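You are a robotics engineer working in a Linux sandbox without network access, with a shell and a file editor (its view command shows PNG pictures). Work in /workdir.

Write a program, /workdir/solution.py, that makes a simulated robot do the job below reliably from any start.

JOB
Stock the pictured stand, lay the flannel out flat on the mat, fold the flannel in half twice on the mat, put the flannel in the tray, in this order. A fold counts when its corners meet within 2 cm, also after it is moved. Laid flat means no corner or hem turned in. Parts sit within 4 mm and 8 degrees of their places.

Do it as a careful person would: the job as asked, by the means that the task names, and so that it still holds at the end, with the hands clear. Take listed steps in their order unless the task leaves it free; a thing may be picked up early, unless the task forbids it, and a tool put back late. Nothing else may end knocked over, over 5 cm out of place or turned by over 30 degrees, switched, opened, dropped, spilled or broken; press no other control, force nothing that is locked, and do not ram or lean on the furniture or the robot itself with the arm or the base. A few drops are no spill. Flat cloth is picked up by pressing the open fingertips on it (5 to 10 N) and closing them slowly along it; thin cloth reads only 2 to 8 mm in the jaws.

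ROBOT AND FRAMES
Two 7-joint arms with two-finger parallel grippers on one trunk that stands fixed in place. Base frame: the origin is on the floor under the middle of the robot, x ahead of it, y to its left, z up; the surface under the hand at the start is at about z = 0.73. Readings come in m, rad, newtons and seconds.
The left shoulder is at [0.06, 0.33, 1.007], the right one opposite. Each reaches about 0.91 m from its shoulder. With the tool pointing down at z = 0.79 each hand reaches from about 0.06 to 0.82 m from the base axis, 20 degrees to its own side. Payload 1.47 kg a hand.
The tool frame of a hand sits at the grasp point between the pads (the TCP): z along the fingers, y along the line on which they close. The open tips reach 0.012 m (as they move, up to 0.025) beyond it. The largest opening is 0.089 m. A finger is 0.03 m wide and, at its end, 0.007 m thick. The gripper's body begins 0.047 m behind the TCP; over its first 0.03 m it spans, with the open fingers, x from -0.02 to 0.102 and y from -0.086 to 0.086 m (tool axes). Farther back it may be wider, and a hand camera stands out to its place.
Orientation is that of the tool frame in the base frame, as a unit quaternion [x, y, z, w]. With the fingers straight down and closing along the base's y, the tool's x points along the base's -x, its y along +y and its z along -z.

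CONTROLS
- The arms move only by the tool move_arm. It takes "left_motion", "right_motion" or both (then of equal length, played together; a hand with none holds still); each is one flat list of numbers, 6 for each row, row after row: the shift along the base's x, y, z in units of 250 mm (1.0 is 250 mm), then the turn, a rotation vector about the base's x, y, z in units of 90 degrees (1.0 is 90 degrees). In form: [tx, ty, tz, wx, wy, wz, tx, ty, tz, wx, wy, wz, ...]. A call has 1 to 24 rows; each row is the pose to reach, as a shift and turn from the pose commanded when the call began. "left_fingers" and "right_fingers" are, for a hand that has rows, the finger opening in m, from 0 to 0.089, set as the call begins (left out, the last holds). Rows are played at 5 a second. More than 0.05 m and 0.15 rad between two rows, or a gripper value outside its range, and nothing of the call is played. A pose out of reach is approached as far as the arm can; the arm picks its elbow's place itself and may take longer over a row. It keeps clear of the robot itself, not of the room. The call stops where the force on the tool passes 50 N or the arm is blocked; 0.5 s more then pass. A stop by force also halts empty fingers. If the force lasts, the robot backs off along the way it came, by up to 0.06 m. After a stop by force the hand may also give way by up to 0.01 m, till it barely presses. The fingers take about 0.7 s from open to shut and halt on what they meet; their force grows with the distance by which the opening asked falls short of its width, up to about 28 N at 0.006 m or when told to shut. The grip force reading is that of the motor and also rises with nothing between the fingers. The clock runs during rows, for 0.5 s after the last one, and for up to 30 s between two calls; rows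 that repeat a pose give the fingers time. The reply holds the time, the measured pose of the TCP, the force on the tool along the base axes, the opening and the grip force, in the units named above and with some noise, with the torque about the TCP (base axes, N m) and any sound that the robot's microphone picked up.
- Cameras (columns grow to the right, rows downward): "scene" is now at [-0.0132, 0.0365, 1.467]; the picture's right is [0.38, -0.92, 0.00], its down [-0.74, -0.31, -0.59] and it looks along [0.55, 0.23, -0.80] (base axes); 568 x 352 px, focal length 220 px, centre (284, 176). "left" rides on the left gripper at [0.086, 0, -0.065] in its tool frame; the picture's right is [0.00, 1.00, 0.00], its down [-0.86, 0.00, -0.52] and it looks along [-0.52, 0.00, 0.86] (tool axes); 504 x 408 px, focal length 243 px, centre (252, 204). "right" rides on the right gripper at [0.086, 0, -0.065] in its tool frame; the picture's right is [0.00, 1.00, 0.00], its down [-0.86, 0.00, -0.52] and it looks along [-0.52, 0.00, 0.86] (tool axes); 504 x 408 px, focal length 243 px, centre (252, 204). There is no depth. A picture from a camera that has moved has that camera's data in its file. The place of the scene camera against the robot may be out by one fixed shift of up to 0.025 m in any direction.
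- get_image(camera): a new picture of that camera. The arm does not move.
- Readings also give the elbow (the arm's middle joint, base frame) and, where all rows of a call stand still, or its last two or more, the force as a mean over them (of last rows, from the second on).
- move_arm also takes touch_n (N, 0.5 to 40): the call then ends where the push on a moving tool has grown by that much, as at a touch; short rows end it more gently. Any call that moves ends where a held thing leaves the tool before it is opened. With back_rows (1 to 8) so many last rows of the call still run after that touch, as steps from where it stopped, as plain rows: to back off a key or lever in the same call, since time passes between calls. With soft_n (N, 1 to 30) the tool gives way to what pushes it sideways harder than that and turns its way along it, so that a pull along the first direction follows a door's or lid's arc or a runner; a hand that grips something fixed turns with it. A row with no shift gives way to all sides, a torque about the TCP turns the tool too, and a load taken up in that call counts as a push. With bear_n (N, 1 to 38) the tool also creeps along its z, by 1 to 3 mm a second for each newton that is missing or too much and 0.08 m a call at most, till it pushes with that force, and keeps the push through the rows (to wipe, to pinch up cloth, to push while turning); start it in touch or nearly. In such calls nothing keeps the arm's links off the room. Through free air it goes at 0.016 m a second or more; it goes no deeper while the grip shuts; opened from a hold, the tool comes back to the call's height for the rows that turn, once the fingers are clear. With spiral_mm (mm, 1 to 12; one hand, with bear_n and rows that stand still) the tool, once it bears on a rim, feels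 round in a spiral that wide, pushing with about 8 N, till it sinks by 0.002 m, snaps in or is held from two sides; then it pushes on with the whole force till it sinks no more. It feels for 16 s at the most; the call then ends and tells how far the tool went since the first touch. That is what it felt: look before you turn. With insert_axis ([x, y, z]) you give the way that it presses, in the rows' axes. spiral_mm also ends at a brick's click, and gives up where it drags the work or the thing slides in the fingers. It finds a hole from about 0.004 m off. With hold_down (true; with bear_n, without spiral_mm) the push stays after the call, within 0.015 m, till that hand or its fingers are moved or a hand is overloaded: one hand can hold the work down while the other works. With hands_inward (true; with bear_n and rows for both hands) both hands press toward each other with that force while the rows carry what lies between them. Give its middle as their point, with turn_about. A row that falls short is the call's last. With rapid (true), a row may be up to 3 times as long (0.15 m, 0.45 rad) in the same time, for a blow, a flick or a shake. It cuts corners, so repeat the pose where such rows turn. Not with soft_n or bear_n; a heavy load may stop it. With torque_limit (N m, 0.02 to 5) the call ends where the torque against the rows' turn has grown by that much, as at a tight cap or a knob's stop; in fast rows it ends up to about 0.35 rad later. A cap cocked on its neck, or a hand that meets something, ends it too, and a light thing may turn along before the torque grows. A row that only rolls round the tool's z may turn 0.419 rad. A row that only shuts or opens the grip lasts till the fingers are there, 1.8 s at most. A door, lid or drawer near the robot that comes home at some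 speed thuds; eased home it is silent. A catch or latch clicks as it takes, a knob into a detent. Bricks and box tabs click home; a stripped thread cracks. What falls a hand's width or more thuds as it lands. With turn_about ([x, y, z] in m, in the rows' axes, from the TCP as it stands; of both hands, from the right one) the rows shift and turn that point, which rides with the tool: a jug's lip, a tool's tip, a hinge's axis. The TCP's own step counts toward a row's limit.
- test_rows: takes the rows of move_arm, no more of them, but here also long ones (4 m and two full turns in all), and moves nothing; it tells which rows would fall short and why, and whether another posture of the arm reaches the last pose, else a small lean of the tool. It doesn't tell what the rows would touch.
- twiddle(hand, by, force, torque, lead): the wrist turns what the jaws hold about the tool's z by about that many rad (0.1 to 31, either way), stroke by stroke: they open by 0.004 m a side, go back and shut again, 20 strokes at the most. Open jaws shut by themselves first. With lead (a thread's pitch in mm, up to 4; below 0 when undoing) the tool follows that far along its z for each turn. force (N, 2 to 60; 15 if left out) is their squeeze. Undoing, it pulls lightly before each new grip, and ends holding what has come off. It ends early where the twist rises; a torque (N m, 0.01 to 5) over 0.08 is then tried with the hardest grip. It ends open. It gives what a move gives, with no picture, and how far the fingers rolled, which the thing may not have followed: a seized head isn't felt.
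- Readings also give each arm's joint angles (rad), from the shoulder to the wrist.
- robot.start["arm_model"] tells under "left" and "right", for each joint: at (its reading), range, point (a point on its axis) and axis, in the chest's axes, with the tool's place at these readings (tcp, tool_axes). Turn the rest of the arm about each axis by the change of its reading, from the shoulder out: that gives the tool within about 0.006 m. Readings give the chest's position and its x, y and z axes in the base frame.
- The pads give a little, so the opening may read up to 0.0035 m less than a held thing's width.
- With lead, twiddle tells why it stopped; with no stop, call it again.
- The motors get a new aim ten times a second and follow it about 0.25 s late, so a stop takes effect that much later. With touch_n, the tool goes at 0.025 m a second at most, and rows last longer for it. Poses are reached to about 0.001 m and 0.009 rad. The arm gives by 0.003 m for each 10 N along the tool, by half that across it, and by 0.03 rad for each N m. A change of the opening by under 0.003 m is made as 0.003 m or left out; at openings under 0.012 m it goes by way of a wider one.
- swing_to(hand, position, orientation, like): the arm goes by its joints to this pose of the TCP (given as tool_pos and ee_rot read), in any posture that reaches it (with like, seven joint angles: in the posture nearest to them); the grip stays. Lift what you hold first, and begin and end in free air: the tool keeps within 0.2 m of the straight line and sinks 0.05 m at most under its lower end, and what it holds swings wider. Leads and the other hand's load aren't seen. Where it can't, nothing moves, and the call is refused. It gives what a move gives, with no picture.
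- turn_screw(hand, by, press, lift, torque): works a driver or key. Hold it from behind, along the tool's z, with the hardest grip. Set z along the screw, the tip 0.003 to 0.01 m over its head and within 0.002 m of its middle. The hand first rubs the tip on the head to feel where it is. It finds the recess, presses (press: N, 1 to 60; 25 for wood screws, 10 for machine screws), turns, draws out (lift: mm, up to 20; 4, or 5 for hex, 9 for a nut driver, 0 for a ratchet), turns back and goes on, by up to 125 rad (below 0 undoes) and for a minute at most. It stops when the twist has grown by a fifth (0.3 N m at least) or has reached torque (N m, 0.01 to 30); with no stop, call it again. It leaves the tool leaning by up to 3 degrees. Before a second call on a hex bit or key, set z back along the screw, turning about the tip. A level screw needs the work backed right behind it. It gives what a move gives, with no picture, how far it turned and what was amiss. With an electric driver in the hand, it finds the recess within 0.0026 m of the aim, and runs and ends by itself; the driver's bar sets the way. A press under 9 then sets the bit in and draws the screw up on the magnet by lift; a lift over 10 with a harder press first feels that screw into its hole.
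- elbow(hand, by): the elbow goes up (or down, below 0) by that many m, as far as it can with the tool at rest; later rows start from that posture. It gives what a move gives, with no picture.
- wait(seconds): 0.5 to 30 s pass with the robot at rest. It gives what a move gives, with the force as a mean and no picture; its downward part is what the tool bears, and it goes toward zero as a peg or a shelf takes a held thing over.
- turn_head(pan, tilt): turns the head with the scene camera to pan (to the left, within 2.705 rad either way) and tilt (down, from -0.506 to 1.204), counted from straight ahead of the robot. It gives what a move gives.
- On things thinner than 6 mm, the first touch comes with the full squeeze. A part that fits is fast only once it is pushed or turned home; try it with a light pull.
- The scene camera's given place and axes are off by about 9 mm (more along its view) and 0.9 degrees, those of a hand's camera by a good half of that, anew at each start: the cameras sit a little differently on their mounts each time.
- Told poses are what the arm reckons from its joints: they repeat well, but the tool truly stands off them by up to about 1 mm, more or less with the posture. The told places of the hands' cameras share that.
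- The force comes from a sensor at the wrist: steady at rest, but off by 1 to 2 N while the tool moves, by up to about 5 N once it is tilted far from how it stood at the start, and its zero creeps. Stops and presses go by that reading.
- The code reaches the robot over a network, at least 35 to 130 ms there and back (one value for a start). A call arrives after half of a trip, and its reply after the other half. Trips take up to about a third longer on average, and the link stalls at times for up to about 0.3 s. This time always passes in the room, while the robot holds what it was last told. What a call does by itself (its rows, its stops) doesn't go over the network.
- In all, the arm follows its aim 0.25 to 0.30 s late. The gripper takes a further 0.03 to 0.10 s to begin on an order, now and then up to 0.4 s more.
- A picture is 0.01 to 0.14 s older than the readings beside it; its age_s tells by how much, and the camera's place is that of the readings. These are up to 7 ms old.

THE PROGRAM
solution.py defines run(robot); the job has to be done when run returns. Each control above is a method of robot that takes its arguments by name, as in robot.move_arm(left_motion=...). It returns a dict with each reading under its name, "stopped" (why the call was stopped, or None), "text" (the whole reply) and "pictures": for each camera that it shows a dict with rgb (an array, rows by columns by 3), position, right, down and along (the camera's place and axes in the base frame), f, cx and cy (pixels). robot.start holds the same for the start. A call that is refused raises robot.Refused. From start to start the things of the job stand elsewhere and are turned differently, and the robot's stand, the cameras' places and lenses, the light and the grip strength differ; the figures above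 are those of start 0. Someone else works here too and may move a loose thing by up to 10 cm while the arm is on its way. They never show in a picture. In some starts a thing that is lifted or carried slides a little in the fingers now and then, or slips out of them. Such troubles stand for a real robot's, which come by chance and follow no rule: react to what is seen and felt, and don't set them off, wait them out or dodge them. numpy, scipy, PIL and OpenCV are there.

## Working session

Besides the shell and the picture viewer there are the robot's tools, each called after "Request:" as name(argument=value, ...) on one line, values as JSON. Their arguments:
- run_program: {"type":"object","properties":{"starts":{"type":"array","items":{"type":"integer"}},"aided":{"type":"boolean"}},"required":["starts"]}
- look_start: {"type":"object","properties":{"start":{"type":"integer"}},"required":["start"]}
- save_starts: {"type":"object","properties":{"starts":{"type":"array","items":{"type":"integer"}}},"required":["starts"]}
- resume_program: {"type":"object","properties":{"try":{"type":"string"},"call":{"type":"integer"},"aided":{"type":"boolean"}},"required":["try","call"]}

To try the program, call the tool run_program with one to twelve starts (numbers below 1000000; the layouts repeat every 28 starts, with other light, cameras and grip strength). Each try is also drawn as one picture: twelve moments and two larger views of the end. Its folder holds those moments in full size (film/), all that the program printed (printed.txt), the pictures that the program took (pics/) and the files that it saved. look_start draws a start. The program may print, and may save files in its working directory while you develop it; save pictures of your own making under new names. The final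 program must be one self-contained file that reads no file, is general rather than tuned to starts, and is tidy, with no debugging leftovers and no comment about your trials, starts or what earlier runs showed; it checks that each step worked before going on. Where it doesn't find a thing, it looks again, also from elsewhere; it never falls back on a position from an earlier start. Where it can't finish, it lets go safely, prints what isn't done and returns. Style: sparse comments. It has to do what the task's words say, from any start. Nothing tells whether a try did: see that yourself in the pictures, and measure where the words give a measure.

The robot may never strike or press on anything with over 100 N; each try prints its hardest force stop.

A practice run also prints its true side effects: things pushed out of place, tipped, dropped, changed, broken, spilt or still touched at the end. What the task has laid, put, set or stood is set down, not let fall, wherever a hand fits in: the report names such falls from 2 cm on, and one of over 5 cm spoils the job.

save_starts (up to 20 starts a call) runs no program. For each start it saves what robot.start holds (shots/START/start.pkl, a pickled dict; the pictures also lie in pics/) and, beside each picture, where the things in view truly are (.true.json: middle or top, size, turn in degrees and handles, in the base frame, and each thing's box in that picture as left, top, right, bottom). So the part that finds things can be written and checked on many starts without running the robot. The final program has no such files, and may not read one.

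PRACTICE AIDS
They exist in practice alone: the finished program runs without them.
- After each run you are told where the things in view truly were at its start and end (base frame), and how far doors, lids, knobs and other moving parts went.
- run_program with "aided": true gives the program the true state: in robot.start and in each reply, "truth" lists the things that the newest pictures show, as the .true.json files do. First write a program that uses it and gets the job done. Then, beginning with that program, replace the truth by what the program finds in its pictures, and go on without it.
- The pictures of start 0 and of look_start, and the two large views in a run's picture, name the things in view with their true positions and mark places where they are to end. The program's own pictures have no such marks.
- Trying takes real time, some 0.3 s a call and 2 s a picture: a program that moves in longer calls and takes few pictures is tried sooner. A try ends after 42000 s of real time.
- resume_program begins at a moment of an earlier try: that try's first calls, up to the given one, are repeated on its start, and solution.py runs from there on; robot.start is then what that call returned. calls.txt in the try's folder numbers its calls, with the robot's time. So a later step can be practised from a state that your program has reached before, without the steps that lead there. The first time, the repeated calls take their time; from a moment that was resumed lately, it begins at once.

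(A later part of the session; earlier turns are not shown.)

View /workdir/view/a.png

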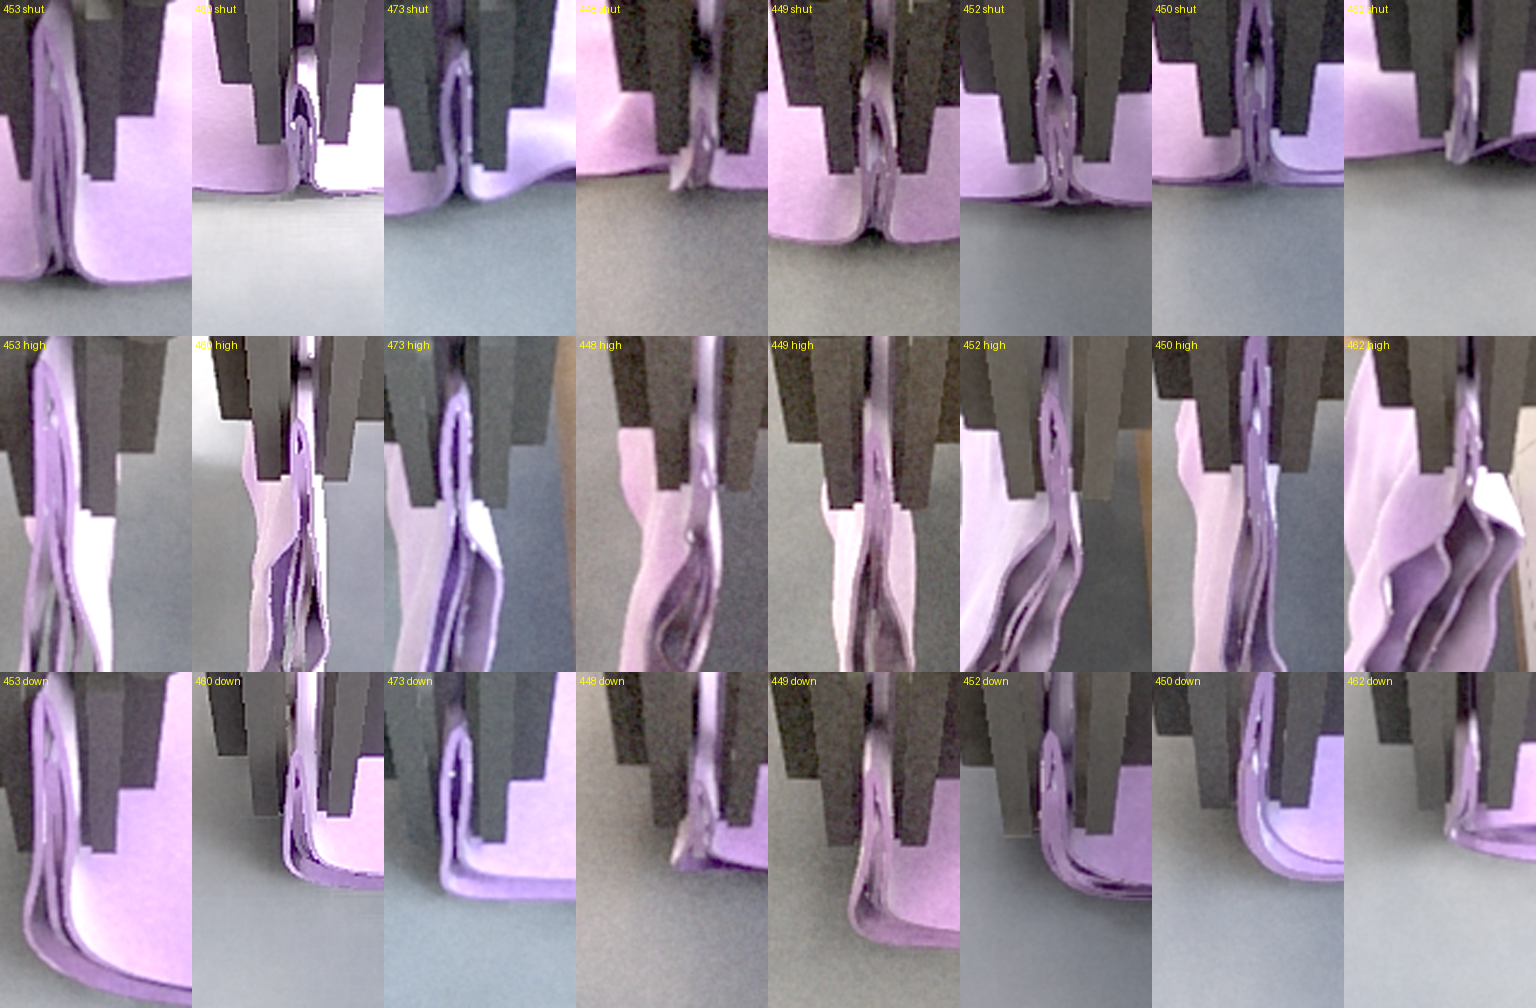

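```bash
cd /workdir && ls src dev && wc -l src/* && cat dev/build.sh && cat dev/exp_c8.py && cat dev/exp_c5.py
```

```text
dev:
base0.py
build.sh
corner_pics.py
corners.py
cu.py
curl.py
devtools.py
eval_parts.py
exp_c1.py
exp_c2.py
exp_c3.py
exp_c4.py
exp_c5.py
exp_c6.py
exp_c7.py
exp_c8.py
exp_cloth.py
exp_l1.py
exp_l2.py
exp_l3.py
exp_l4.py
exp_l5.py
exp_l6.py
exp_l7.py
exp_l8.py
exp_l9.py
exp_s2.py
exp_stock.py
exp_survey.py
f1.py
f2.py
f2b.py
f2c.py
f2pics.py
f3.py
flats.py
flats2.py
hist.py
lab.py
lab_a.py
lab_b.py
lab_c.py
lab_m1.py
lab_m2.py
lab_m3.py
lab_m4.py
lab_m5.py
lab_m6.py
lab_m7.py
lab_m8.py
lab_n1.py
labpics.py
layers.py
lg.sh
lib.py
mont.py
nest.py
ortho.py
packs.py
pick.py
plan_pic.py
pm.py
q1.py
q2.py
q3.py
q4.py
q5.py
repinch.py
rooms.py
shear.py
src_v1
src_v10
src_v2
src_v3
src_v4
src_v5
src_v5b
src_v6
src_v7
src_v8
src_v9
strip.py
sub.py
t_block.py
t_choose.py
t_cloth.py
t_elbow.py
t_flip.py
t_flip2.py
t_mat.py
t_mock.py
t_mock6.py
t_mock7.py
t_mock8.py
t_mock9.py
t_plan.py
t_restow.py
t_ret.py
t_stand.py
tagpics.py
tops.py
tune.py
z2.sh
zoom.py
zt.py

src:
10_core.py
20_view.py
25_shape.py
28_bench.py
30_stand.py
40_outline.py
45_room.py
50_cloth.py
90_main.py
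   286 src/10_core.py
   127 src/20_view.py
   342 src/25_shape.py
   131 src/28_bench.py
   434 src/30_stand.py
   162 src/40_outline.py
   121 src/45_room.py
   624 src/50_cloth.py
    22 src/90_main.py
  2249 total
#!/bin/bash
# build.sh -> final program (dbg lines stripped);  build.sh exp.py -> dev program
cd /workdir
if [ -z "$1" ]; then cat src/*.py | grep -vE '^\s*dbg(_look)?\(' > solution.py; else cat src/*.py dev/devtools.py "$@" > solution.py; fi
python3 -c "import ast;ast.parse(open('solution.py').read())"

_run = run
CAP = {'t': 850}
class Capped(Spy):
    def __getattr__(s, name):
        if s.last['t'] > CAP['t']: raise Trouble('time cap')
        return Spy.__getattr__(s, name)
_survey = Bench.survey
def _told(bench):
    _survey(bench)
    print(errors(bench), '\nwall', bench.wall - bench[MAT].p[1], bench.rig.mount)
Bench.survey = _told
Stocker.run = Stocker.steady_stand

def true_state():
    t = TRUTH.get('flannel'); c = np.array(t['own_corners'])
    worst = 1000 * max(norm(a - b) for a in c for b in c)
    pairs = sorted(1000 * norm(c[i] - c[j]) for i in range(4) for j in range(i))[:2]
    return t, c, worst, pairs
LINE, BASE = [], {}
def mm(v): return ','.join('%d' % round(1000 * x) for x in v)
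def dbg(*a):
    print(*a)
    if a[0] == 'pinch': LINE.append('g' + ','.join('%.1f' % (1000 * g) for g in a[3]))
    elif str(a[0]).startswith('choose'): LINE.append(a[0][7:10])
    elif str(a[0]).startswith('curl'): LINE.append('c' + a[0][5:])
    elif str(a[0]).startswith('flat '): LINE.append('u%s/s%s/b%d' % (*a[0].split()[1:], a[1].max()))
    elif a[0] == 'STEP':
        t, c, worst, pairs = true_state()
        if a[1].startswith(('flat', 'lay')): BASE['order'] = [int(np.argmax(c @ w)) for w in ([1, 1, 0], [-1, 1, 0], [-1, -1, 0], [1, -1, 0])]
        o = BASE['order']; c = c[o]
        text = ('A%.0f x%s y%s' % (worst, mm(c[:, 0] - c[1, 0]), mm(c[:, 1] - c[1, 1])) if worst < 90 else
                'P%.0f,%.0f far%s near%s' % (*pairs, mm((c[0] - c[1])[:2]), mm((c[3] - c[2])[:2])) if pairs[1] < 60 else ''.join(map(str, o)) + ' o%.2f' % t['lies_open'])
        builtins.print(a[1][:22], ' '.join(LINE), text, 'z' + mm(c[:, 2] - TABLE), '>%d' % a[3], a[4], flush=True)
        LINE.clear()
_look = dbg_look
def dbg_look(folder, tag, hands=None):
    if tag == 'hang' or tag == 'shut' and folder.rig.gap('right') > 0.02: return
    if tag == 'shut' and (hands != ['right'] or 'left' not in folder.holding or folder.holding['left'].bite is not CREASE): return
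    _look(folder, tag, ['right'])
    if tag == 'high' and true_state()[2] < 90:
        LINE.append('hang' + mm(folder.tips('right')[2] - true_state()[1][BASE['order'], 2]))
def extra_views(self, o):
    self.bench.park('left')
    for v in ((0.13, -4.4, 0.9), (0.16, -3.6, 0.3)): self.bench.view_of('right', o.box[2], *v)
    self.bench.park('right')
def _frun(self):
    def untouched_sheet(outline): return not self.touched and outline.unevenness() < 0.016
    def untouched_strip(outline): return not self.touched and outline.is_folded(SIDE / 2, SIDE, self.leeway + 0.004)
    def strip(o):
        LINE.append('v%d %s' % (self.is_strip(o), mm(o.size)))
        return true_state()[3][1] <= 26 and true_state()[2] > 300 and o.is_folded(SIDE / 2, SIDE, 0.01)
    def packet(o):
        LINE.append('v%d%d' % (self.is_packet(o), self.is_loose_packet(o))); extra_views(self, o); return true_state()[2] < 45
    def stowed(o):
        LINE.append('v%d' % self.is_stowed(o)); extra_views(self, o); return True
    steps = [Step(self.spread, self.is_flat, None, 0.42, HEM.top, "flat"),
             Step(self.first_fold, strip, untouched_sheet, 0.35, CREASE.top, "fold1"),
             Step(self.second_fold, packet, untouched_strip, 0.28, PACKET.top, "fold2"),
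             Step(self.stow, stowed, lambda o: true_state()[2] < 45, 0.3, PACKET.top, "stow")]
    self.bench.lowest = TABLE + 0.13
    Clearer(self.bench).run()
    done, stalls, outline = 0, 0, self.look()
    for count in range(99):
        was, step, self.touched, self.leeway = done, steps[done], False, 0.0003 * max(0, min(count, 12) - 8)
        finished = step.do(outline)
        self.let_go()
        outline = self.look(step.height, step.top)
        if finished and step.worked(outline): done, stalls = done + 1, 0
        elif done and stalls < 2 and step.repeatable(outline): stalls += 1
        else: done = 0
        dbg("STEP", step.name, "->", done, "t=%.0f" % self.rig.now["t"])
        if done == len(steps) or was >= 2 and done == 0: return
Folder.run = _frun
def run(robot):
    spy = Capped(robot)
    _run(spy)
    builtins.print('end t=%.0f' % spy.last['t'])

_run = run
CAP = {'t': 1e9}
class Capped(Spy):
    def __getattr__(s, name):
        if s.last['t'] > CAP['t']: raise Trouble('time cap')
        return Spy.__getattr__(s, name)
_survey = Bench.survey
def _told(bench):
    _survey(bench)
    print(errors(bench), '\nwall', bench.wall - bench[MAT].p[1], bench.rig.mount)
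Bench.survey = _told
_stock = Stocker.run
def _stocked(self):
    try:
        _stock(self); print('STOCKED t=%.0f' % self.rig.now['t'])
    finally:
        CAP['t'] = self.rig.now['t'] + 740
Stocker.run = _stocked

def true_state():
    t = TRUTH.get('flannel'); c = np.array(t['own_corners'])
    worst = 1000 * max(norm(a - b) for a in c for b in c)
    pairs = sorted(1000 * norm(c[i] - c[j]) for i in range(4) for j in range(i))[:2]
    return t, c, worst, pairs
LINE = []
def dbg(*a):
    print(*a)
    if a[0] == 'pinch': LINE.append('g' + ','.join('%.1f' % (1000 * g) for g in a[3]))
    elif str(a[0]).startswith('choose'): LINE.append(a[0][7:10])
    elif str(a[0]).startswith('curl'): LINE.append(a[0].replace(' ', '') + a[1].replace(' ', ''))
    elif a[0] == 'STEP':
        t, c, worst, pairs = true_state(); tray = TRUTH.get('tray', {})
        builtins.print(a[1][:4] + a[1][-4:], ' '.join(LINE), 'o%.2f' % t['lies_open'], 'A%.0f' % worst if worst < 90 else 'P%.0f,%.0f' % tuple(pairs) if pairs[1] < 60 else '',
                       'z' + ','.join('%d' % round(1000 * (z - .73)) for z in c[:, 2]), '>%d' % a[3], a[4], flush=True)
        print('  tray', tray.get('centre'), tray.get('yaw'))
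        LINE.clear()
def either(name, true):
    own = getattr(Folder, name)
    static = name == 'is_loose_packet'
    def check(self, outline):
        mine = own(outline) if static else own(self, outline)
        real = bool(true(self, outline))
        print('verdict', name, mine, real)
        if mine != real: LINE.append('%s:own%d' % (name[3:7], mine))
        return mine or real
    setattr(Folder, name, check)
def true_flat(self, outline):
    t, c, worst, pairs = true_state()
    k = np.argmin(norm(c[:, :2] - outline.corners[2]))
    return max(outline.unevenness(), outline.bluntness()) < 0.011 and c[k, 2] - .73 <= .008 and outline.shear() < .009 and self.bench[MAT].inset(outline.corners).min() > -0.012
either('is_flat', true_flat)
either('is_strip', lambda s, o: true_state()[3][1] <= 26 and true_state()[2] > 300 and o.is_folded(SIDE / 2, SIDE, 0.01))
either('is_packet', lambda s, o: true_state()[2] <= 22)
either('is_stowed', lambda s, o: true_state()[2] <= 20 and s.in_tray(o))
_look = Folder.look
def _more(self, height=0.42, top=HEM.top):
    outline = _look(self, height, top)
    if TRUTH.get('flannel') and true_state()[2] < 50:
        t0, hand, corner = self.rig.now['t'], "left" if self.place[1] > 0.03 else "right", outline.box[2]
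        def extra_view(*a): self.bench.view_of(hand, corner, *a)
        for a in ((0.13, -0.8, 1.0), (0.15, -PI / 2, 0.0), (0.13, -PI, 0.6), (0.12, -4.6, 0.8)):
            extra_view(*a)
        self.bench.park(hand)
        CAP['t'] += self.rig.now['t'] - t0
        print('EXTRA %.0f' % (self.rig.now['t'] - t0))
    return outline
Folder.look = _more
_fold = Folder.run
def _twice(self):
    _fold(self)
    builtins.print('DONE')
    Clearer.run = lambda self: None
    _fold(self)
Folder.run = _twice
def run(robot):
    spy = Capped(robot)
    _run(spy)
    builtins.print('end t=%.0f' % spy.last['t'])
```

```bash
cd /workdir && cat src/50_cloth.py
```

```text
# ---------------------------------------------------------------- handling the flannel

# depth: how far in from a hem or crease the cloth is held. overlap: how far in from its side. gap, gathered: the openings
# between which the pressed fingers gather a ridge. drift: how far the hand moves inward meanwhile, so that the outer finger
# sweeps an edge up. tilt: sets both fingertips down. press: the push. rise: how far the hand lifts off before it shuts.
# top: the cloth's height.
Bite = namedtuple("Bite", "depth overlap gap gathered drift tilt press rise top")
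HEM = Bite(0.034, 0.012, 0.044, 0.012, 0.016, 0.02, 6, 0, 0.002)
SHEET = Bite(0.018, 0.012, 0.048, 0.022, 0, 0, 6, 0.006, 0.002)
CREASE = Bite(0.018, 0.01, 0.052, 0.026, 0, 0, 8, 0.0075, 0.004)
LAYERS = Bite(0.026, 0.017, 0.05, 0.01, 0, 0, 0, 0, 0.004)
PACKET = Bite(0.036, 0.012, 0.048, 0.012, 0.018, 0.04, 7, 0, 0.007)
STOWED = PACKET._replace(gap=0.042, drift=0.015)
LEANS = sorted(grid(np.linspace(-0.7, 0.7, 15), np.linspace(-0.4, 0.4, 9)), key=lambda lean: lean ** 2 @ [1, 3])
Stop = namedtuple("Stop", "place height yaw")
Spot = namedtuple("Spot", "middle way run_up")
Step = namedtuple("Step", "do worked repeatable height top name")


class Pinch(namedtuple("Pinch", "hand mark offset inset yaw inward bite cost")):
    """A pinch beside a mark, which is a point of the flannel's outline."""

    @staticmethod
    def across(hand, mark, along, inward, bite, flip, inset=0.0):
        offset = inward * (bite.depth - bite.gap / 2) * (bite.drift > 0) + along * (bite.overlap + inset)
        yaw = wrap(angle_of(along) + flip, azimuth(hand, mark + offset) - PI)
        return Pinch(hand, mark, offset, inset, yaw, inward, bite, 1.0 * (flip != 0) + 20 * inset)

    @property
    def held(self):
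        return self.mark + self.offset + self.inward * self.bite.drift

    def with_bite(self, **changes):
        return self._replace(bite=self.bite._replace(**changes))

    def pose(self, z):
        return Pose.by_point(vec(self.mark + self.offset, z), self.yaw, self.inward * self.bite.tilt)


def abreast(middle, facing, span):
    """The places of the two hands side by side."""
    return {hand: middle + side * span / 2 * left_of(heading(facing)) for hand, side in zip(HANDS, (1, -1))}


def trailing(length, run_up, floor=0.0):
    """How far short of their last place, and how high, the hands pass as they lay down cloth that hangs by length.
    The lower hem touches down at a glancing angle, so that it is dragged out straight and not turned under."""
    return [(length + run_up, length + 0.04), (length + run_up, length + 0.006), (length - 0.025, length - 0.019),
            (0.03, floor + 0.035), (0.012, floor + 0.016), (0, floor + 0.008)]


class Hands:
    """Pinches, carries and lets go of cloth."""

    def __init__(self, bench):
        self.bench, self.rig = bench, bench.rig
        self.holding, self.missed, self.touched = {}, [], False

    # ---- planning

    def lack(self, hand, pose, gap):
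        """By how much reach and room fall short at a pose, in m."""
        elbow_room = norm((pose.point([0, 0, -0.25]) - SHOULDER[hand])[:2]) - 0.225
        slacks = [reach_slack(hand, pose) - 0.012, elbow_room, 0.08 * (wrist_slack(hand, pose) - 0.28),
                  3 * self.bench.hand_room(pose, gap, 0, floor=TABLE - 0.005)]
        return -sum(min(0, slack) for slack in slacks)

    def strain(self, pinch):
        """How awkward a pinch is: more so over the board's edge or where one has missed, impossible over the tray's rim."""
        pose, partner = pinch.pose(self.bench.support(pinch.held) + 0.005), other_hand(pinch.hand)
        swept = pose.point(grid((-0.017, 0, 0.017), np.linspace(-1, 1, 9) * (pinch.bite.gap / 2 + 0.009), [tip_reach(0)]))
        tray, board, lack = self.bench[TRAY].inset(swept), self.bench[BOARD].inset(swept), self.lack(pinch.hand, pose, pinch.bite.gap)
        if lack > 0.008 or tray.min() < 0.004 and tray.max() > 0 or partner in self.holding and apart(pose, self.rig.aim[partner]) < 0.008:
            return np.inf
        misses = sum(norm(pinch.held - other.held) < 0.03 and abs(wrap(pinch.yaw - other.yaw, 0, PI)) < 0.3 for other in self.missed)
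        return pinch.cost + 0.6 * misses + 100 * lack + 2 * (board.min() < 0 < board.max())

    def posture(self, hand, stop, way):
        """The most upright pose for a stop, leaning along the way rather than aside, with its cost."""
        best = (np.inf, None)
        for ahead, aside in LEANS:
            cost = ahead ** 2 + 3 * aside ** 2
            if cost > best[0]:
                break
            height = TABLE + stop.height + 0.017 * (abs(ahead) + abs(aside))
            pose = Pose.by_point(vec(stop.place, height), stop.yaw, ahead * way + aside * left_of(way))
            best = min(best, (cost + 200 * self.lack(hand, pose, 0.028), pose), key=lambda option: option[0])
        crossed = max(0, -stop.place[1] * np.sign(SHOULDER[hand][1]) - 0.3)
        return best[0] + 8 * crossed, best[1]

    def routes(self, stops, way):
        """The hands' poses for their stops, and how awkward they are at the worst."""
        postures = {hand: [self.posture(hand, stop, way) for stop in stops[hand]] for hand in stops}
        routes = {hand: [pose for _, pose in postures[hand]] for hand in stops}
        crowding = max(max(0, 0.012 - apart(a, b)) for a, b in zip(*routes.values())) if len(routes) > 1 else 0
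        return routes, sum(max(cost for cost, _ in postures[hand]) for hand in stops) + 1000 * crowding

    def best_pair(self, options, stops_of, way, limit):
        """The easiest pair of pinches, of each hand's options, with which the stops can be reached; with its cost."""
        rated = [[(self.strain(pinch), pinch) for pinch in options[hand]] for hand in HANDS]
        best = (limit, None)
        for (first, left), (second, right) in sorted(itertools.product(*rated), key=lambda pair: pair[0][0] + pair[1][0])[:12]:
            if first + second >= best[0]:
                break
            pair = {"left": left, "right": right}
            best = min(best, (first + second + self.routes(stops_of(pair), way)[1], pair), key=lambda option: option[0])
        return best

    # ---- handling

    def holds(self):
        """Whether each hand that had cloth still has it."""
        kept = {hand: pinch for hand, pinch in self.holding.items() if self.rig.gap(hand) > 0.001}
        whole, self.holding = len(kept) == len(self.holding), kept
        return whole

    def tips(self, hand):
        return self.rig.pose(hand).point([0, 0, tip_reach(0)])

    def hover(self, pinch):
        arrived = self.bench.travel(pinch.hand, pinch.pose(self.bench.support(pinch.held) + 0.06), fingers=pinch.bite.gap)
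        if arrived:
            self.rig.raise_elbow(pinch.hand)
        else:
            self.missed.append(pinch)
        return arrived

    def press(self, pinches):
        """Sets the open fingertips on the cloth. Returns whether they bear on it."""
        rig, force, self.touched = self.rig, max(pinch.bite.press for pinch in pinches), True
        rig.move({pinch.hand: [pinch.pose(self.bench.support(pinch.held) + pinch.bite.top + 0.003)] for pinch in pinches}, step=0.012, rest=1)
        return self.bear([pinch.hand for pinch in pinches], force)

    def bear(self, hands, force):
        return any(self.rig.stay(hands, 7, bear_n=force) and all(self.rig.force(hand)[2] > 0.4 * force for hand in hands) for _ in range(3))

    def tilt_down(self, pinch):
        """Tilts a hand that presses on a heap of cloth till its outer finger touches the ground beside it."""
        rig, hand, gap = self.rig, pinch.hand, pinch.bite.gap
        for _ in range(2):
            ends = rig.pose(hand).point(grid([0], (-gap / 2 - 0.003, gap / 2 + 0.003), [tip_reach(gap)]))
            aloft = ends[:, 2].min() - self.bench.support(pinch.held)
            dbg("  aloft", hand, round(aloft * 1000, 1))
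            if aloft > 0.001:
                pinch = pinch.with_bite(tilt=pinch.bite.tilt + min(0.15, (aloft + 0.0005) / (gap + 0.006)))
                rig.go(hand, pinch.pose(self.tips(hand)[2]), rest=1)
                self.bear([hand], pinch.bite.press)
            else:
                break

    def close(self, pinches, bearing):
        """Closes the pressed fingers step by step and lifts a little. Returns whether each hand has caught cloth."""
        rig, bite, hands = self.rig, pinches[0].bite, [pinch.hand for pinch in pinches]
        steps = max(1, round((bite.gap - bite.gathered) / 0.008))
        for opening in np.linspace(bite.gap, bite.gathered, steps + 1)[1:]:
            if bearing:
                rig.move({pinch.hand: [rig.aim[pinch.hand].moved(vec(pinch.inward * bite.drift / steps, 0))] for pinch in pinches},
                         fingers=opening, bear_n=bite.press)
                bearing = not rig.now["stopped"]
        if bearing:
            if bite.rise:
                rig.move({hand: [rig.aim[hand].moved(bite.rise * UP)] for hand in hands}, rest=1)
            rig.stay(hands, 1, fingers=0)
            dbg("  shut", [rig.gap(hand) for hand in hands])
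            dbg_look(self, "shut", hands)
        rig.move({pinch.hand: [Pose.by_point(self.tips(pinch.hand) + 0.02 * UP, pinch.yaw)] for pinch in pinches}, step=0.008, rest=1)
        dbg("pinch", bearing, hands, [rig.gap(hand) for hand in hands])
        self.holding.update((pinch.hand, pinch) for pinch in pinches if bearing and 0.0015 <= rig.gap(pinch.hand) < 0.016)
        empty = [pinch for pinch in pinches if pinch.hand not in self.holding]
        self.missed += empty
        if empty:
            rig.stay([pinch.hand for pinch in empty], 3, fingers=bite.gap)
        return not empty

    def take_tip(self, pinch):
        """Goes over a tip of the flannel, follows it if it has shifted and pinches it. Returns whether the hand holds it."""
        for _ in range(4):
            if self.strain(pinch) == np.inf or not self.hover(pinch):
                break
            into = unit(pinch.held - pinch.mark)
            near = Outline(self.rig.look(pinch.hand), pinch.mark, 0.24, self.bench.support(pinch.held) - TABLE + pinch.bite.top)
            tip = near.tip_near(pinch.mark, into)
            dbg("near", pinch.hand, None if tip is None else (tip - pinch.mark) * 1000, corner_truth(pinch.mark if tip is None else tip))
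            if tip is not None and self.strain(pinch._replace(mark=tip)) < np.inf:
                pinch = pinch._replace(mark=tip)
            if near.covers(pinch.mark + pinch.offset):
                bearing = self.press([pinch])
                if bearing and pinch.bite.drift and not near.covers(pinch.mark + pinch.offset - pinch.inward * pinch.bite.gap / 2):
                    self.tilt_down(pinch)
                if self.close([pinch], bearing):
                    return True
                pinch = pinch._replace(offset=pinch.offset + 0.007 * into)
            elif near.found:
                pinch = pinch._replace(mark=near.outermost(pinch.mark, -into))
            else:
                break
        self.missed.append(pinch)
        return False

    def take_together(self, pinches):
        """Pinches with the hovering hands at once. Returns whether each has a full ridge of cloth; one that jams the jaws loses its inner layers."""
        return self.close(pinches, self.press(pinches)) and all(0.0018 < self.rig.gap(pinch.hand) < 0.0095 for pinch in pinches)

    def take_layers(self, crease, hems):
        """Pinches two layers at their open hems. Lifting their crease raises a ridge in both; nearly shut fingers run down it
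        to the hems and sink, which nests the outer layer on the inner one."""
        rig, hand, along, span = self.rig, hems.hand, unit(hems.held - crease.held), norm(hems.held - crease.held)

        def astride(distance, height, lean):
            return Pose.by_point(vec(crease.held + distance * along, TABLE + height), hems.yaw, -lean * along)

        def raised(height, lean=0.0):
            return Pose.by_point(vec(crease.held, TABLE + height), crease.yaw, lean * along)

        rig.go(hand, astride(0.08, 0.112, 0.5), fingers=hems.bite.gap)
        rig.go(crease.hand, raised(0.085, 0.15), step=0.008, rest=1)
        rig.go(hand, astride(0.056, 0.082, 0.5), astride(0.048, 0.059, 0.5), step=0.01, rest=1)
        rig.stay(hand, 3, fingers=hems.bite.gathered)
        for low, high, step in ((0.039, 0.085, 0.008), (0.016, 0.062, 0.005)):
            rig.move({hand: [astride(span - 0.015, low, 0.33)], crease.hand: [raised(high)]}, step=step, rest=2)
        rig.stay(hand, 1, fingers=0)
        dbg_look(self, "shut", [hand])
        dbg("pinch", True, [hand], [rig.gap(hand)])
        self.holding[hand] = hems
        return self.holds() and 0.0032 < rig.gap(hand) < 0.009

    def take_both(self, pair, outline):
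        """Pinches with both hands, if the flannel still lies as outlined. Returns whether both hold it."""
        self.bench.park("left")
        if not (self.hover(pair["right"]) and self.hover(pair["left"]) and outline.unmoved([self.rig.look(hand) for hand in HANDS])):
            return False
        if pair["right"].bite is LAYERS:
            return self.take_together([pair["left"]]) and self.take_layers(pair["left"], pair["right"])
        return self.take_together(list(pair.values()))

    def carry(self, stops, way, step, rest=0, **options):
        """Takes the held cloth through stops. Returns whether all went well."""
        done = self.rig.move(self.routes(stops, way)[0], step=step, rest=rest, **options)
        if not done and self.rig.bumped():
            self.bench.bumps += 1
        return self.holds() and (done or "touch_n" in options)

    def near_tray(self, places):
        return self.bench[TRAY].inset(np.array(places)).max() > -0.07

    def drag(self, hand, stop, way):
        """Draws held cloth along the table, or well above the tray's rim where that is near."""
        start = stop._replace(place=self.tips(hand)[:2], yaw=self.rig.aim[hand].yaw)
        stops = [end._replace(height=0.06) for end in (start, stop)] if self.near_tray([start.place, stop.place]) else [stop]
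        return self.carry({hand: stops}, way, 0.018, rest=1)

    def release(self, way, sweep=0.0):
        """Opens the hands and lifts them; with a sweep, the rear fingers first stroke the pinched hem flat."""
        rig, hands = self.rig, sorted(self.holding)
        ends = {hand: Stop(self.tips(hand)[:2], self.tips(hand)[2] - TABLE, rig.aim[hand].yaw) for hand in hands}
        middle = np.mean([end.place for end in ends.values()], 0)
        rig.stay(hands, 2, fingers=0.028)
        self.holding = {}
        strokes = [([(0.005, 0), (0.5 * sweep, -0.004), (sweep, -0.004)], 0.006)] if sweep else []
        for path, step in strokes + [([(sweep + 0.004, 0.012), (sweep + 0.012, 0.05)], 0.014)]:
            self.carry({hand: [Stop(end.place + way * ahead + 0.16 * min(ahead, sweep) * unit(end.place - middle), end.height + up, end.yaw)
< truncated lines 263-376 >
... pair[hand].yaw)))
        return stops

    def choose(self, outline, spot):
        """The best pinches at the two ends of a hem, in the order in which to make them; None if no hem can be taken."""
        def stops_of(pair):
            return {hand: stops[2::4] for hand, stops in self.laying(pair, spot, SIDE - 2 * HEM.overlap).items()}

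        def joins(ends, *tips):
            return all(any(norm(tip.p - end) < 0.045 for end in ends) for tip in tips)

        # Taking the edge just laid again only helps a flannel that is nearly open; an open one gains by being turned over.
        again = np.interp(outline.area / SIDE ** 2, (0.84, 0.88, 0.94, 0.97), (3, -1, -1, 2.5)) + 1.5 * self.repeats
        loose = outline.open_side()
        hems = sorted(((cost + again * joins(self.laid_edge, a, b) - 3 * joins(loose, a, b), a, b) for cost, a, b in outline.hems()),
                      key=lambda hem: hem[0])
        best = (hems[0][0] + 4 if hems else 0, None, False)
        for (cost, a, b), (first, second) in itertools.product(hems, (HANDS, HANDS[::-1])):
            turn = abs(wrap(angle_of(spot.way) - PI / 2 - angle_of(a.p - b.p if first == "left" else b.p - a.p)))
            cost += 0.3 * turn
            if cost < best[0] and turn < 1.9:
                options = {first: list(self.pinches(first, a, 1)), second: list(self.pinches(second, b, -1))}
                strain, pair = self.best_pair(options, stops_of, -spot.way, best[0] - cost)
                if pair:
                    best = (cost + strain, [pair[first], pair[second]][::1 if a.angle < b.angle else -1], joins(self.laid_edge, a, b))
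        dbg("choose %.2f" % best[0], best[1] and [(p.hand, p.mark, round(p.yaw, 2), p.bite.drift > 0, corner_truth(p.mark)) for p in best[1]])
        self.repeats = (self.repeats + 1) * best[2]
        return best[1]

    def take_hem(self, first, second):
        """Pinches one tip, draws it aside if the other hand needs the room, and pinches the other."""
        self.bench.park(second.hand)
        if not self.take_tip(first):
            return False
        away = unit(first.mark - second.mark)
        for shift in np.arange(0, 0.13, 0.02):
            stop = Stop(self.holding[first.hand].held + away * shift, 0.02 + 0.012 * (shift > 0), first.yaw)
            pose = self.posture(first.hand, stop, away)[1]
            if min(apart(pose, second.pose(TABLE + up)) for up in (0, 0.06)) > 0.025:
                break
        if shift > 0 and not self.drag(first.hand, stop, away):
            return False
        return self.take_tip(second) and len(self.holding) == 2

    def lay(self, pair, spot):
        """Lifts the held hem, draws it taut and lays the flannel on the spot."""
        way, widest = -spot.way, SIDE + 0.008 - sum(HEM.overlap + pinch.inset for pinch in pair.values())
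        span = min(norm(self.tips("left") - self.tips("right")), widest - 0.015)
        while span < 0.25 and self.routes(self.lifting(pair, spot, span), way)[1] > 2:
            span += 0.02
        if not self.carry(self.lifting(pair, spot, span), way, 0.035, rest=2):
            return
        if not self.carry({hand: stops[:1] for hand, stops in self.laying(pair, spot, widest).items()}, way, 0.003, touch_n=4):
            return
        dbg("stretched", span, norm(self.tips("left") - self.tips("right")), self.rig.gap("left"), self.rig.gap("right"))
        laying = self.laying(pair, spot, norm(self.tips("left") - self.tips("right")) - 0.005)
        if not self.carry({hand: stops[:3] for hand, stops in laying.items()}, way, 0.025, rest=3):
            return
        dbg_look(self, "hang")
        if self.carry({hand: stops[3:] for hand, stops in laying.items()}, way, 0.026, rest=2):
            self.place, self.laid_edge, self.missed = spot.middle, [self.tips(hand)[:2] + 0.02 * spot.way for hand in HANDS], []
            self.release(spot.way, HEM.depth + 0.026)

    def draw(self, outline):
        """Draws a tip of the flannel out, and toward the place where both hands reach well."""
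        shift, mat, options = (self.HANDY + self.bench[MAT].p[:2]) / 2 - outline.middle, self.bench[MAT].p[:2], []
        for tip, hand, side in itertools.product(outline.tips, HANDS, (1, -1)):
            outward = unit(tip.p - outline.middle)
            goal = np.clip(tip.p + shift + 0.05 * outward, mat - 0.17, mat + 0.17)
            for pinch in self.pinches(hand, tip, side):
                stop = Stop(goal, 0.03, wrap(pinch.yaw, azimuth(hand, goal) - PI))
                if abs(stop.yaw - pinch.yaw) < 1:
                    options.append((self.strain(pinch) + tip.angle - 15 * outward @ (goal - tip.p), pinch, stop))
        options = [(cost + self.posture(pinch.hand, stop, pinch.inward)[0], pinch, stop)
                   for cost, pinch, stop in sorted(options, key=lambda option: option[0])[:12] if cost < np.inf]
        if not options:
            raise Trouble("the flannel lies where no hand can pinch it")
        _, pinch, stop = min(options, key=lambda option: option[0])
        dbg("draw", pinch.hand, pinch.mark, stop.place, corner_truth(pinch.mark))
        self.bench.park(other_hand(pinch.hand))
        if self.take_tip(pinch) and self.drag(pinch.hand, stop, pinch.inward):
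            self.place = (outline.middle + stop.place) / 2

    def peel(self, outline, spot):
        """Lifts only the top of a packet, near its open far side, so that it falls open. Returns whether the hands took it."""
        along = unit(outline.box[2] - outline.box[3])
        options = {hand: [Pinch.across(hand, mark - 0.04 * left_of(along), side * along, -left_of(along), SHEET, flip) for flip in (0, PI)]
                   for hand, mark, side in zip(HANDS, outline.box[:1:-1], (1, -1))}
        pair = self.best_pair(options, lambda pair: self.laying(pair, spot, SIDE / 2), -spot.way, 8)[1]
        dbg("peel", pair and [(p.mark, round(p.yaw, 2)) for p in pair.values()])
        if pair and self.take_both(pair, outline):
            self.lay(pair, spot)
        return self.touched

    def spread(self, outline):
        """One step toward a flat flannel: a hem is taken and laid afresh or, if none can be, a tip is drawn out."""
        if self.in_tray(outline) and self.is_loose_packet(outline) and (self.even_out(outline) or self.touched):
            return False
        spot = self.spot(PI, SIDE, SIDE, 0.08)
        dbg("spot", spot.middle - self.bench[MAT].p[:2], spot)
        self.peeled = self.laid_edge and not self.peeled and outline.is_folded(SIDE / 2, SIDE / 2, 0.035) and self.peel(outline, spot)
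        if self.peeled:
            return True
        pinches = self.choose(outline, spot)
        if pinches is None:
            self.draw(outline)
        elif self.take_hem(*pinches):
            self.lay({pinch.hand: pinch for pinch in pinches}, spot)
        return True

    def is_flat(self, outline):
        """Whether it lies open and square on the mat, with its far corners, which end up on the outside of the packet, not curled up."""
        def curl(index, yaw):
            height = outline.curl(outline.corners[index], self.bench.view_of("left", outline.corners[index], 0.13, yaw, 1.0))
            dbg("curl %.1f" % (1000 * height), corner_truth(outline.corners[index]))
            return height

        dbg("flat %.1f %.1f" % (1000 * outline.unevenness(), 1000 * outline.shear()), (1000 * outline.bluntness()).round())
        if max(outline.unevenness() - 0.011, outline.bluntness().max() - 0.0095) > self.leeway:
            return False
        if self.bench[MAT].inset(outline.corners).min() < -0.012:
            return False
        limit = 0.0065 + 0.0015 * self.doubts
        even = 0.8 * outline.shear() < limit and curl(2, -1.0) < limit and curl(3, 1.0 - 2 * PI) < limit
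        self.doubts = 0 if even else self.doubts + 1
        return even

    # ---- folding and stowing

    def moving(self, pair, spot):
        """The stops that lift the flannel by a crease till it hangs, and trail it down on a spot."""
        left, right = (pair[hand].held for hand in HANDS)
        turn, span, stops = wrap(angle_of(spot.way) - PI / 2 - angle_of(left - right)), 0.99 * norm(left - right), {}
        aside = left_of(spot.way) * (sum(pinch.offset for pinch in pair.values()) @ turned(-turn).apply(vec(left_of(spot.way), 0))[:2]) / 2
        floor = self.bench.support(spot.middle) - TABLE + pair["left"].bite.top / 2
        for hand, pinch in pair.items():
            length = SIDE / 2 - pinch.bite.depth + pinch.bite.drift
            end = spot.middle + spot.way * (length - SIDE / 4) + aside
            path = [(end - spot.way * short, up, turn) for short, up in trailing(length, spot.run_up, floor)]
            shares = np.arange(0, 1, 0.55 / max(abs(turn), 0.55))
            path = [((1 - share) * (left + right) / 2 + share * path[0][0], path[0][1], share * turn) for share in shares] + path
            stops[hand] = [Stop(abreast(place, angle_of(left - right) - PI / 2 + twist, span)[hand], up, pinch.yaw + twist) for place, up, twist in path]
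        return stops

    def take_up(self, outline, marks, bites, spot):
        """Lifts the flannel by the line between two marks and brings it to where it starts to trail. Returns whether it did."""
        along = unit(marks[1] - marks[0])
        options = {hand: [Pinch.across(hand, mark, side * along, left_of(along), bite, flip, inset)
                          for flip, inset in grid((0, PI), (0, 0.017, 0.034, 0.05) if bite is SHEET else [0])]
                   for hand, mark, bite, side in zip(HANDS, marks, bites, (1, -1))}
        cost, pair = self.best_pair(options, lambda pair: self.moving(pair, spot), spot.way, 12)
        dbg("plan", round(cost, 2), spot, pair and [(p.mark, round(p.yaw, 2)) for p in pair.values()])
        if not (pair and self.take_both(pair, outline)):
            return False
        self.place = spot.middle
        return self.carry({hand: stops[:-5] for hand, stops in self.moving(pair, spot).items()}, spot.way, 0.022, rest=1)

    def take_packet(self, outline, spot):
        return self.take_up(outline, outline.crease_ends(), [STOWED if self.in_tray(outline) else PACKET] * 2, spot)

    def lay_down(self, spot):
        """Trails the hanging flannel onto a spot. Returns whether both hands brought it there."""
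        dbg_look(self, "high")
        stops = self.moving(self.holding, spot)
        if not (self.carry({hand: stops[hand][-6:-4] for hand in HANDS}, spot.way, 0.02, rest=2)
                and self.carry({hand: stops[hand][-4:] for hand in HANDS}, spot.way, 0.024, rest=1)):
            return False
        dbg_look(self, "down")
        self.place, self.laid_edge = spot.middle, [self.tips(hand)[:2] + 0.02 * spot.way for hand in HANDS]
        self.release(spot.way)
        return True

    def first_fold(self, outline):
        """Lifts the flannel by its middle so that its halves hang together, turns it and lays it down as a strip with the crease
        on the left and the near half, whose corners were pinched last, underneath."""
        spot = self.spot(PI / 2, SIDE / 2, SIDE, 0.11)
        return self.take_up(outline, outline.midline(3), (SHEET, SHEET), spot) and self.lay_down(spot)

    def second_fold(self, outline):
        """Folds the strip in the same way, to a packet with the new crease toward the robot."""
        spot = self.spot(PI, SIDE / 2, SIDE / 2, 0.11)
        return self.take_up(outline, outline.midline(3), (CREASE, LAYERS), spot) and self.lay_down(spot)

    def even_out(self, outline):
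        """Hangs the packet from its crease and lays it down again, which draws the slack out of its layers."""
        spot = self.spot(PI, SIDE / 2, SIDE / 2, 0.11)
        return self.take_packet(outline, spot) and self.lay_down(spot)

    def stow(self, outline):
        """Carries the packet by its crease and draws it into the tray over the far rim."""
        def spot_in(tray):
            return Spot(tray.p[:2], -heading(tray_heading(tray)), 0.08)

        tray = Clearer(self.bench).find_tray()
        if not self.take_packet(outline, spot_in(tray)):
            return False
        seen = find_level(TRAY, [self.rig.look(hand) for hand in HANDS], tray.p, np.arange(0, PI / 2, 0.04))
        dbg("tray from above", seen.score, against_truth(seen))
        if seen.score > 0.3 and 0.008 < norm(seen.p - tray.p) < 0.13:
            tray = self.bench.note(seen)
        return self.lay_down(spot_in(tray))

    def is_strip(self, outline):
        return outline.is_folded(SIDE / 2, SIDE, self.leeway)

    def is_packet(self, outline):
        return outline.is_folded(SIDE / 2, SIDE / 2, self.leeway)

    @staticmethod
    def is_loose_packet(outline):
        return outline.is_folded(SIDE / 2, SIDE / 2, 0.022)

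    def is_stowed(self, outline):
        tray = fit(self.bench[TRAY], [outline.view], (8, 6, 4, 3, 2), LEVEL)
        dbg("tray at last", tray.score, against_truth(tray), tray.inset(outline.points).min())
        inside = tray.score > 0.3 and tray.inset(outline.points).min() > 0.003
        return inside and outline.is_folded(SIDE / 2, SIDE / 2, self.leeway + 0.001)

    def run(self):
        """Does one step at a time and looks. A step that fails is repeated if it can be; else the flannel is laid out afresh."""
        def untouched_sheet(outline):
            return not self.touched and outline.unevenness() < 0.016

        def untouched_strip(outline):
            return not self.touched and outline.is_folded(SIDE / 2, SIDE, self.leeway + 0.004)

        steps = [Step(self.spread, self.is_flat, None, 0.42, HEM.top, "lay the flannel out flat"),
                 Step(self.first_fold, self.is_strip, untouched_sheet, 0.35, CREASE.top, "fold the flannel once"),
                 Step(self.second_fold, self.is_loose_packet, untouched_strip, 0.28, PACKET.top, "fold the flannel again"),
                 Step(self.even_out, self.is_packet, self.is_loose_packet, 0.28, PACKET.top, "bring the flannel's corners together"),
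                 Step(self.stow, self.is_stowed, self.is_loose_packet, 0.3, PACKET.top, "put the flannel in the tray")]
        self.bench.lowest = TABLE + 0.13
        Clearer(self.bench).run()
        done, stalls, outline = 0, 0, self.look()
        for count in range(self.MOST_STEPS):
            step, self.touched, self.leeway = steps[done], False, 0.0003 * max(0, count - 8)
            finished = step.do(outline)
            self.let_go()
            outline = self.look(step.height, step.top)
            if finished and step.worked(outline):
                done, stalls = done + 1, 0
            elif done and stalls < 2 and step.repeatable(outline):
                stalls += 1
            else:
                done = 0
            dbg("STEP", step.name, "->", done, "t=%.0f" % self.rig.now["t"])
            if done == len(steps):
                return
        raise Trouble("it could not " + steps[done].name)
```

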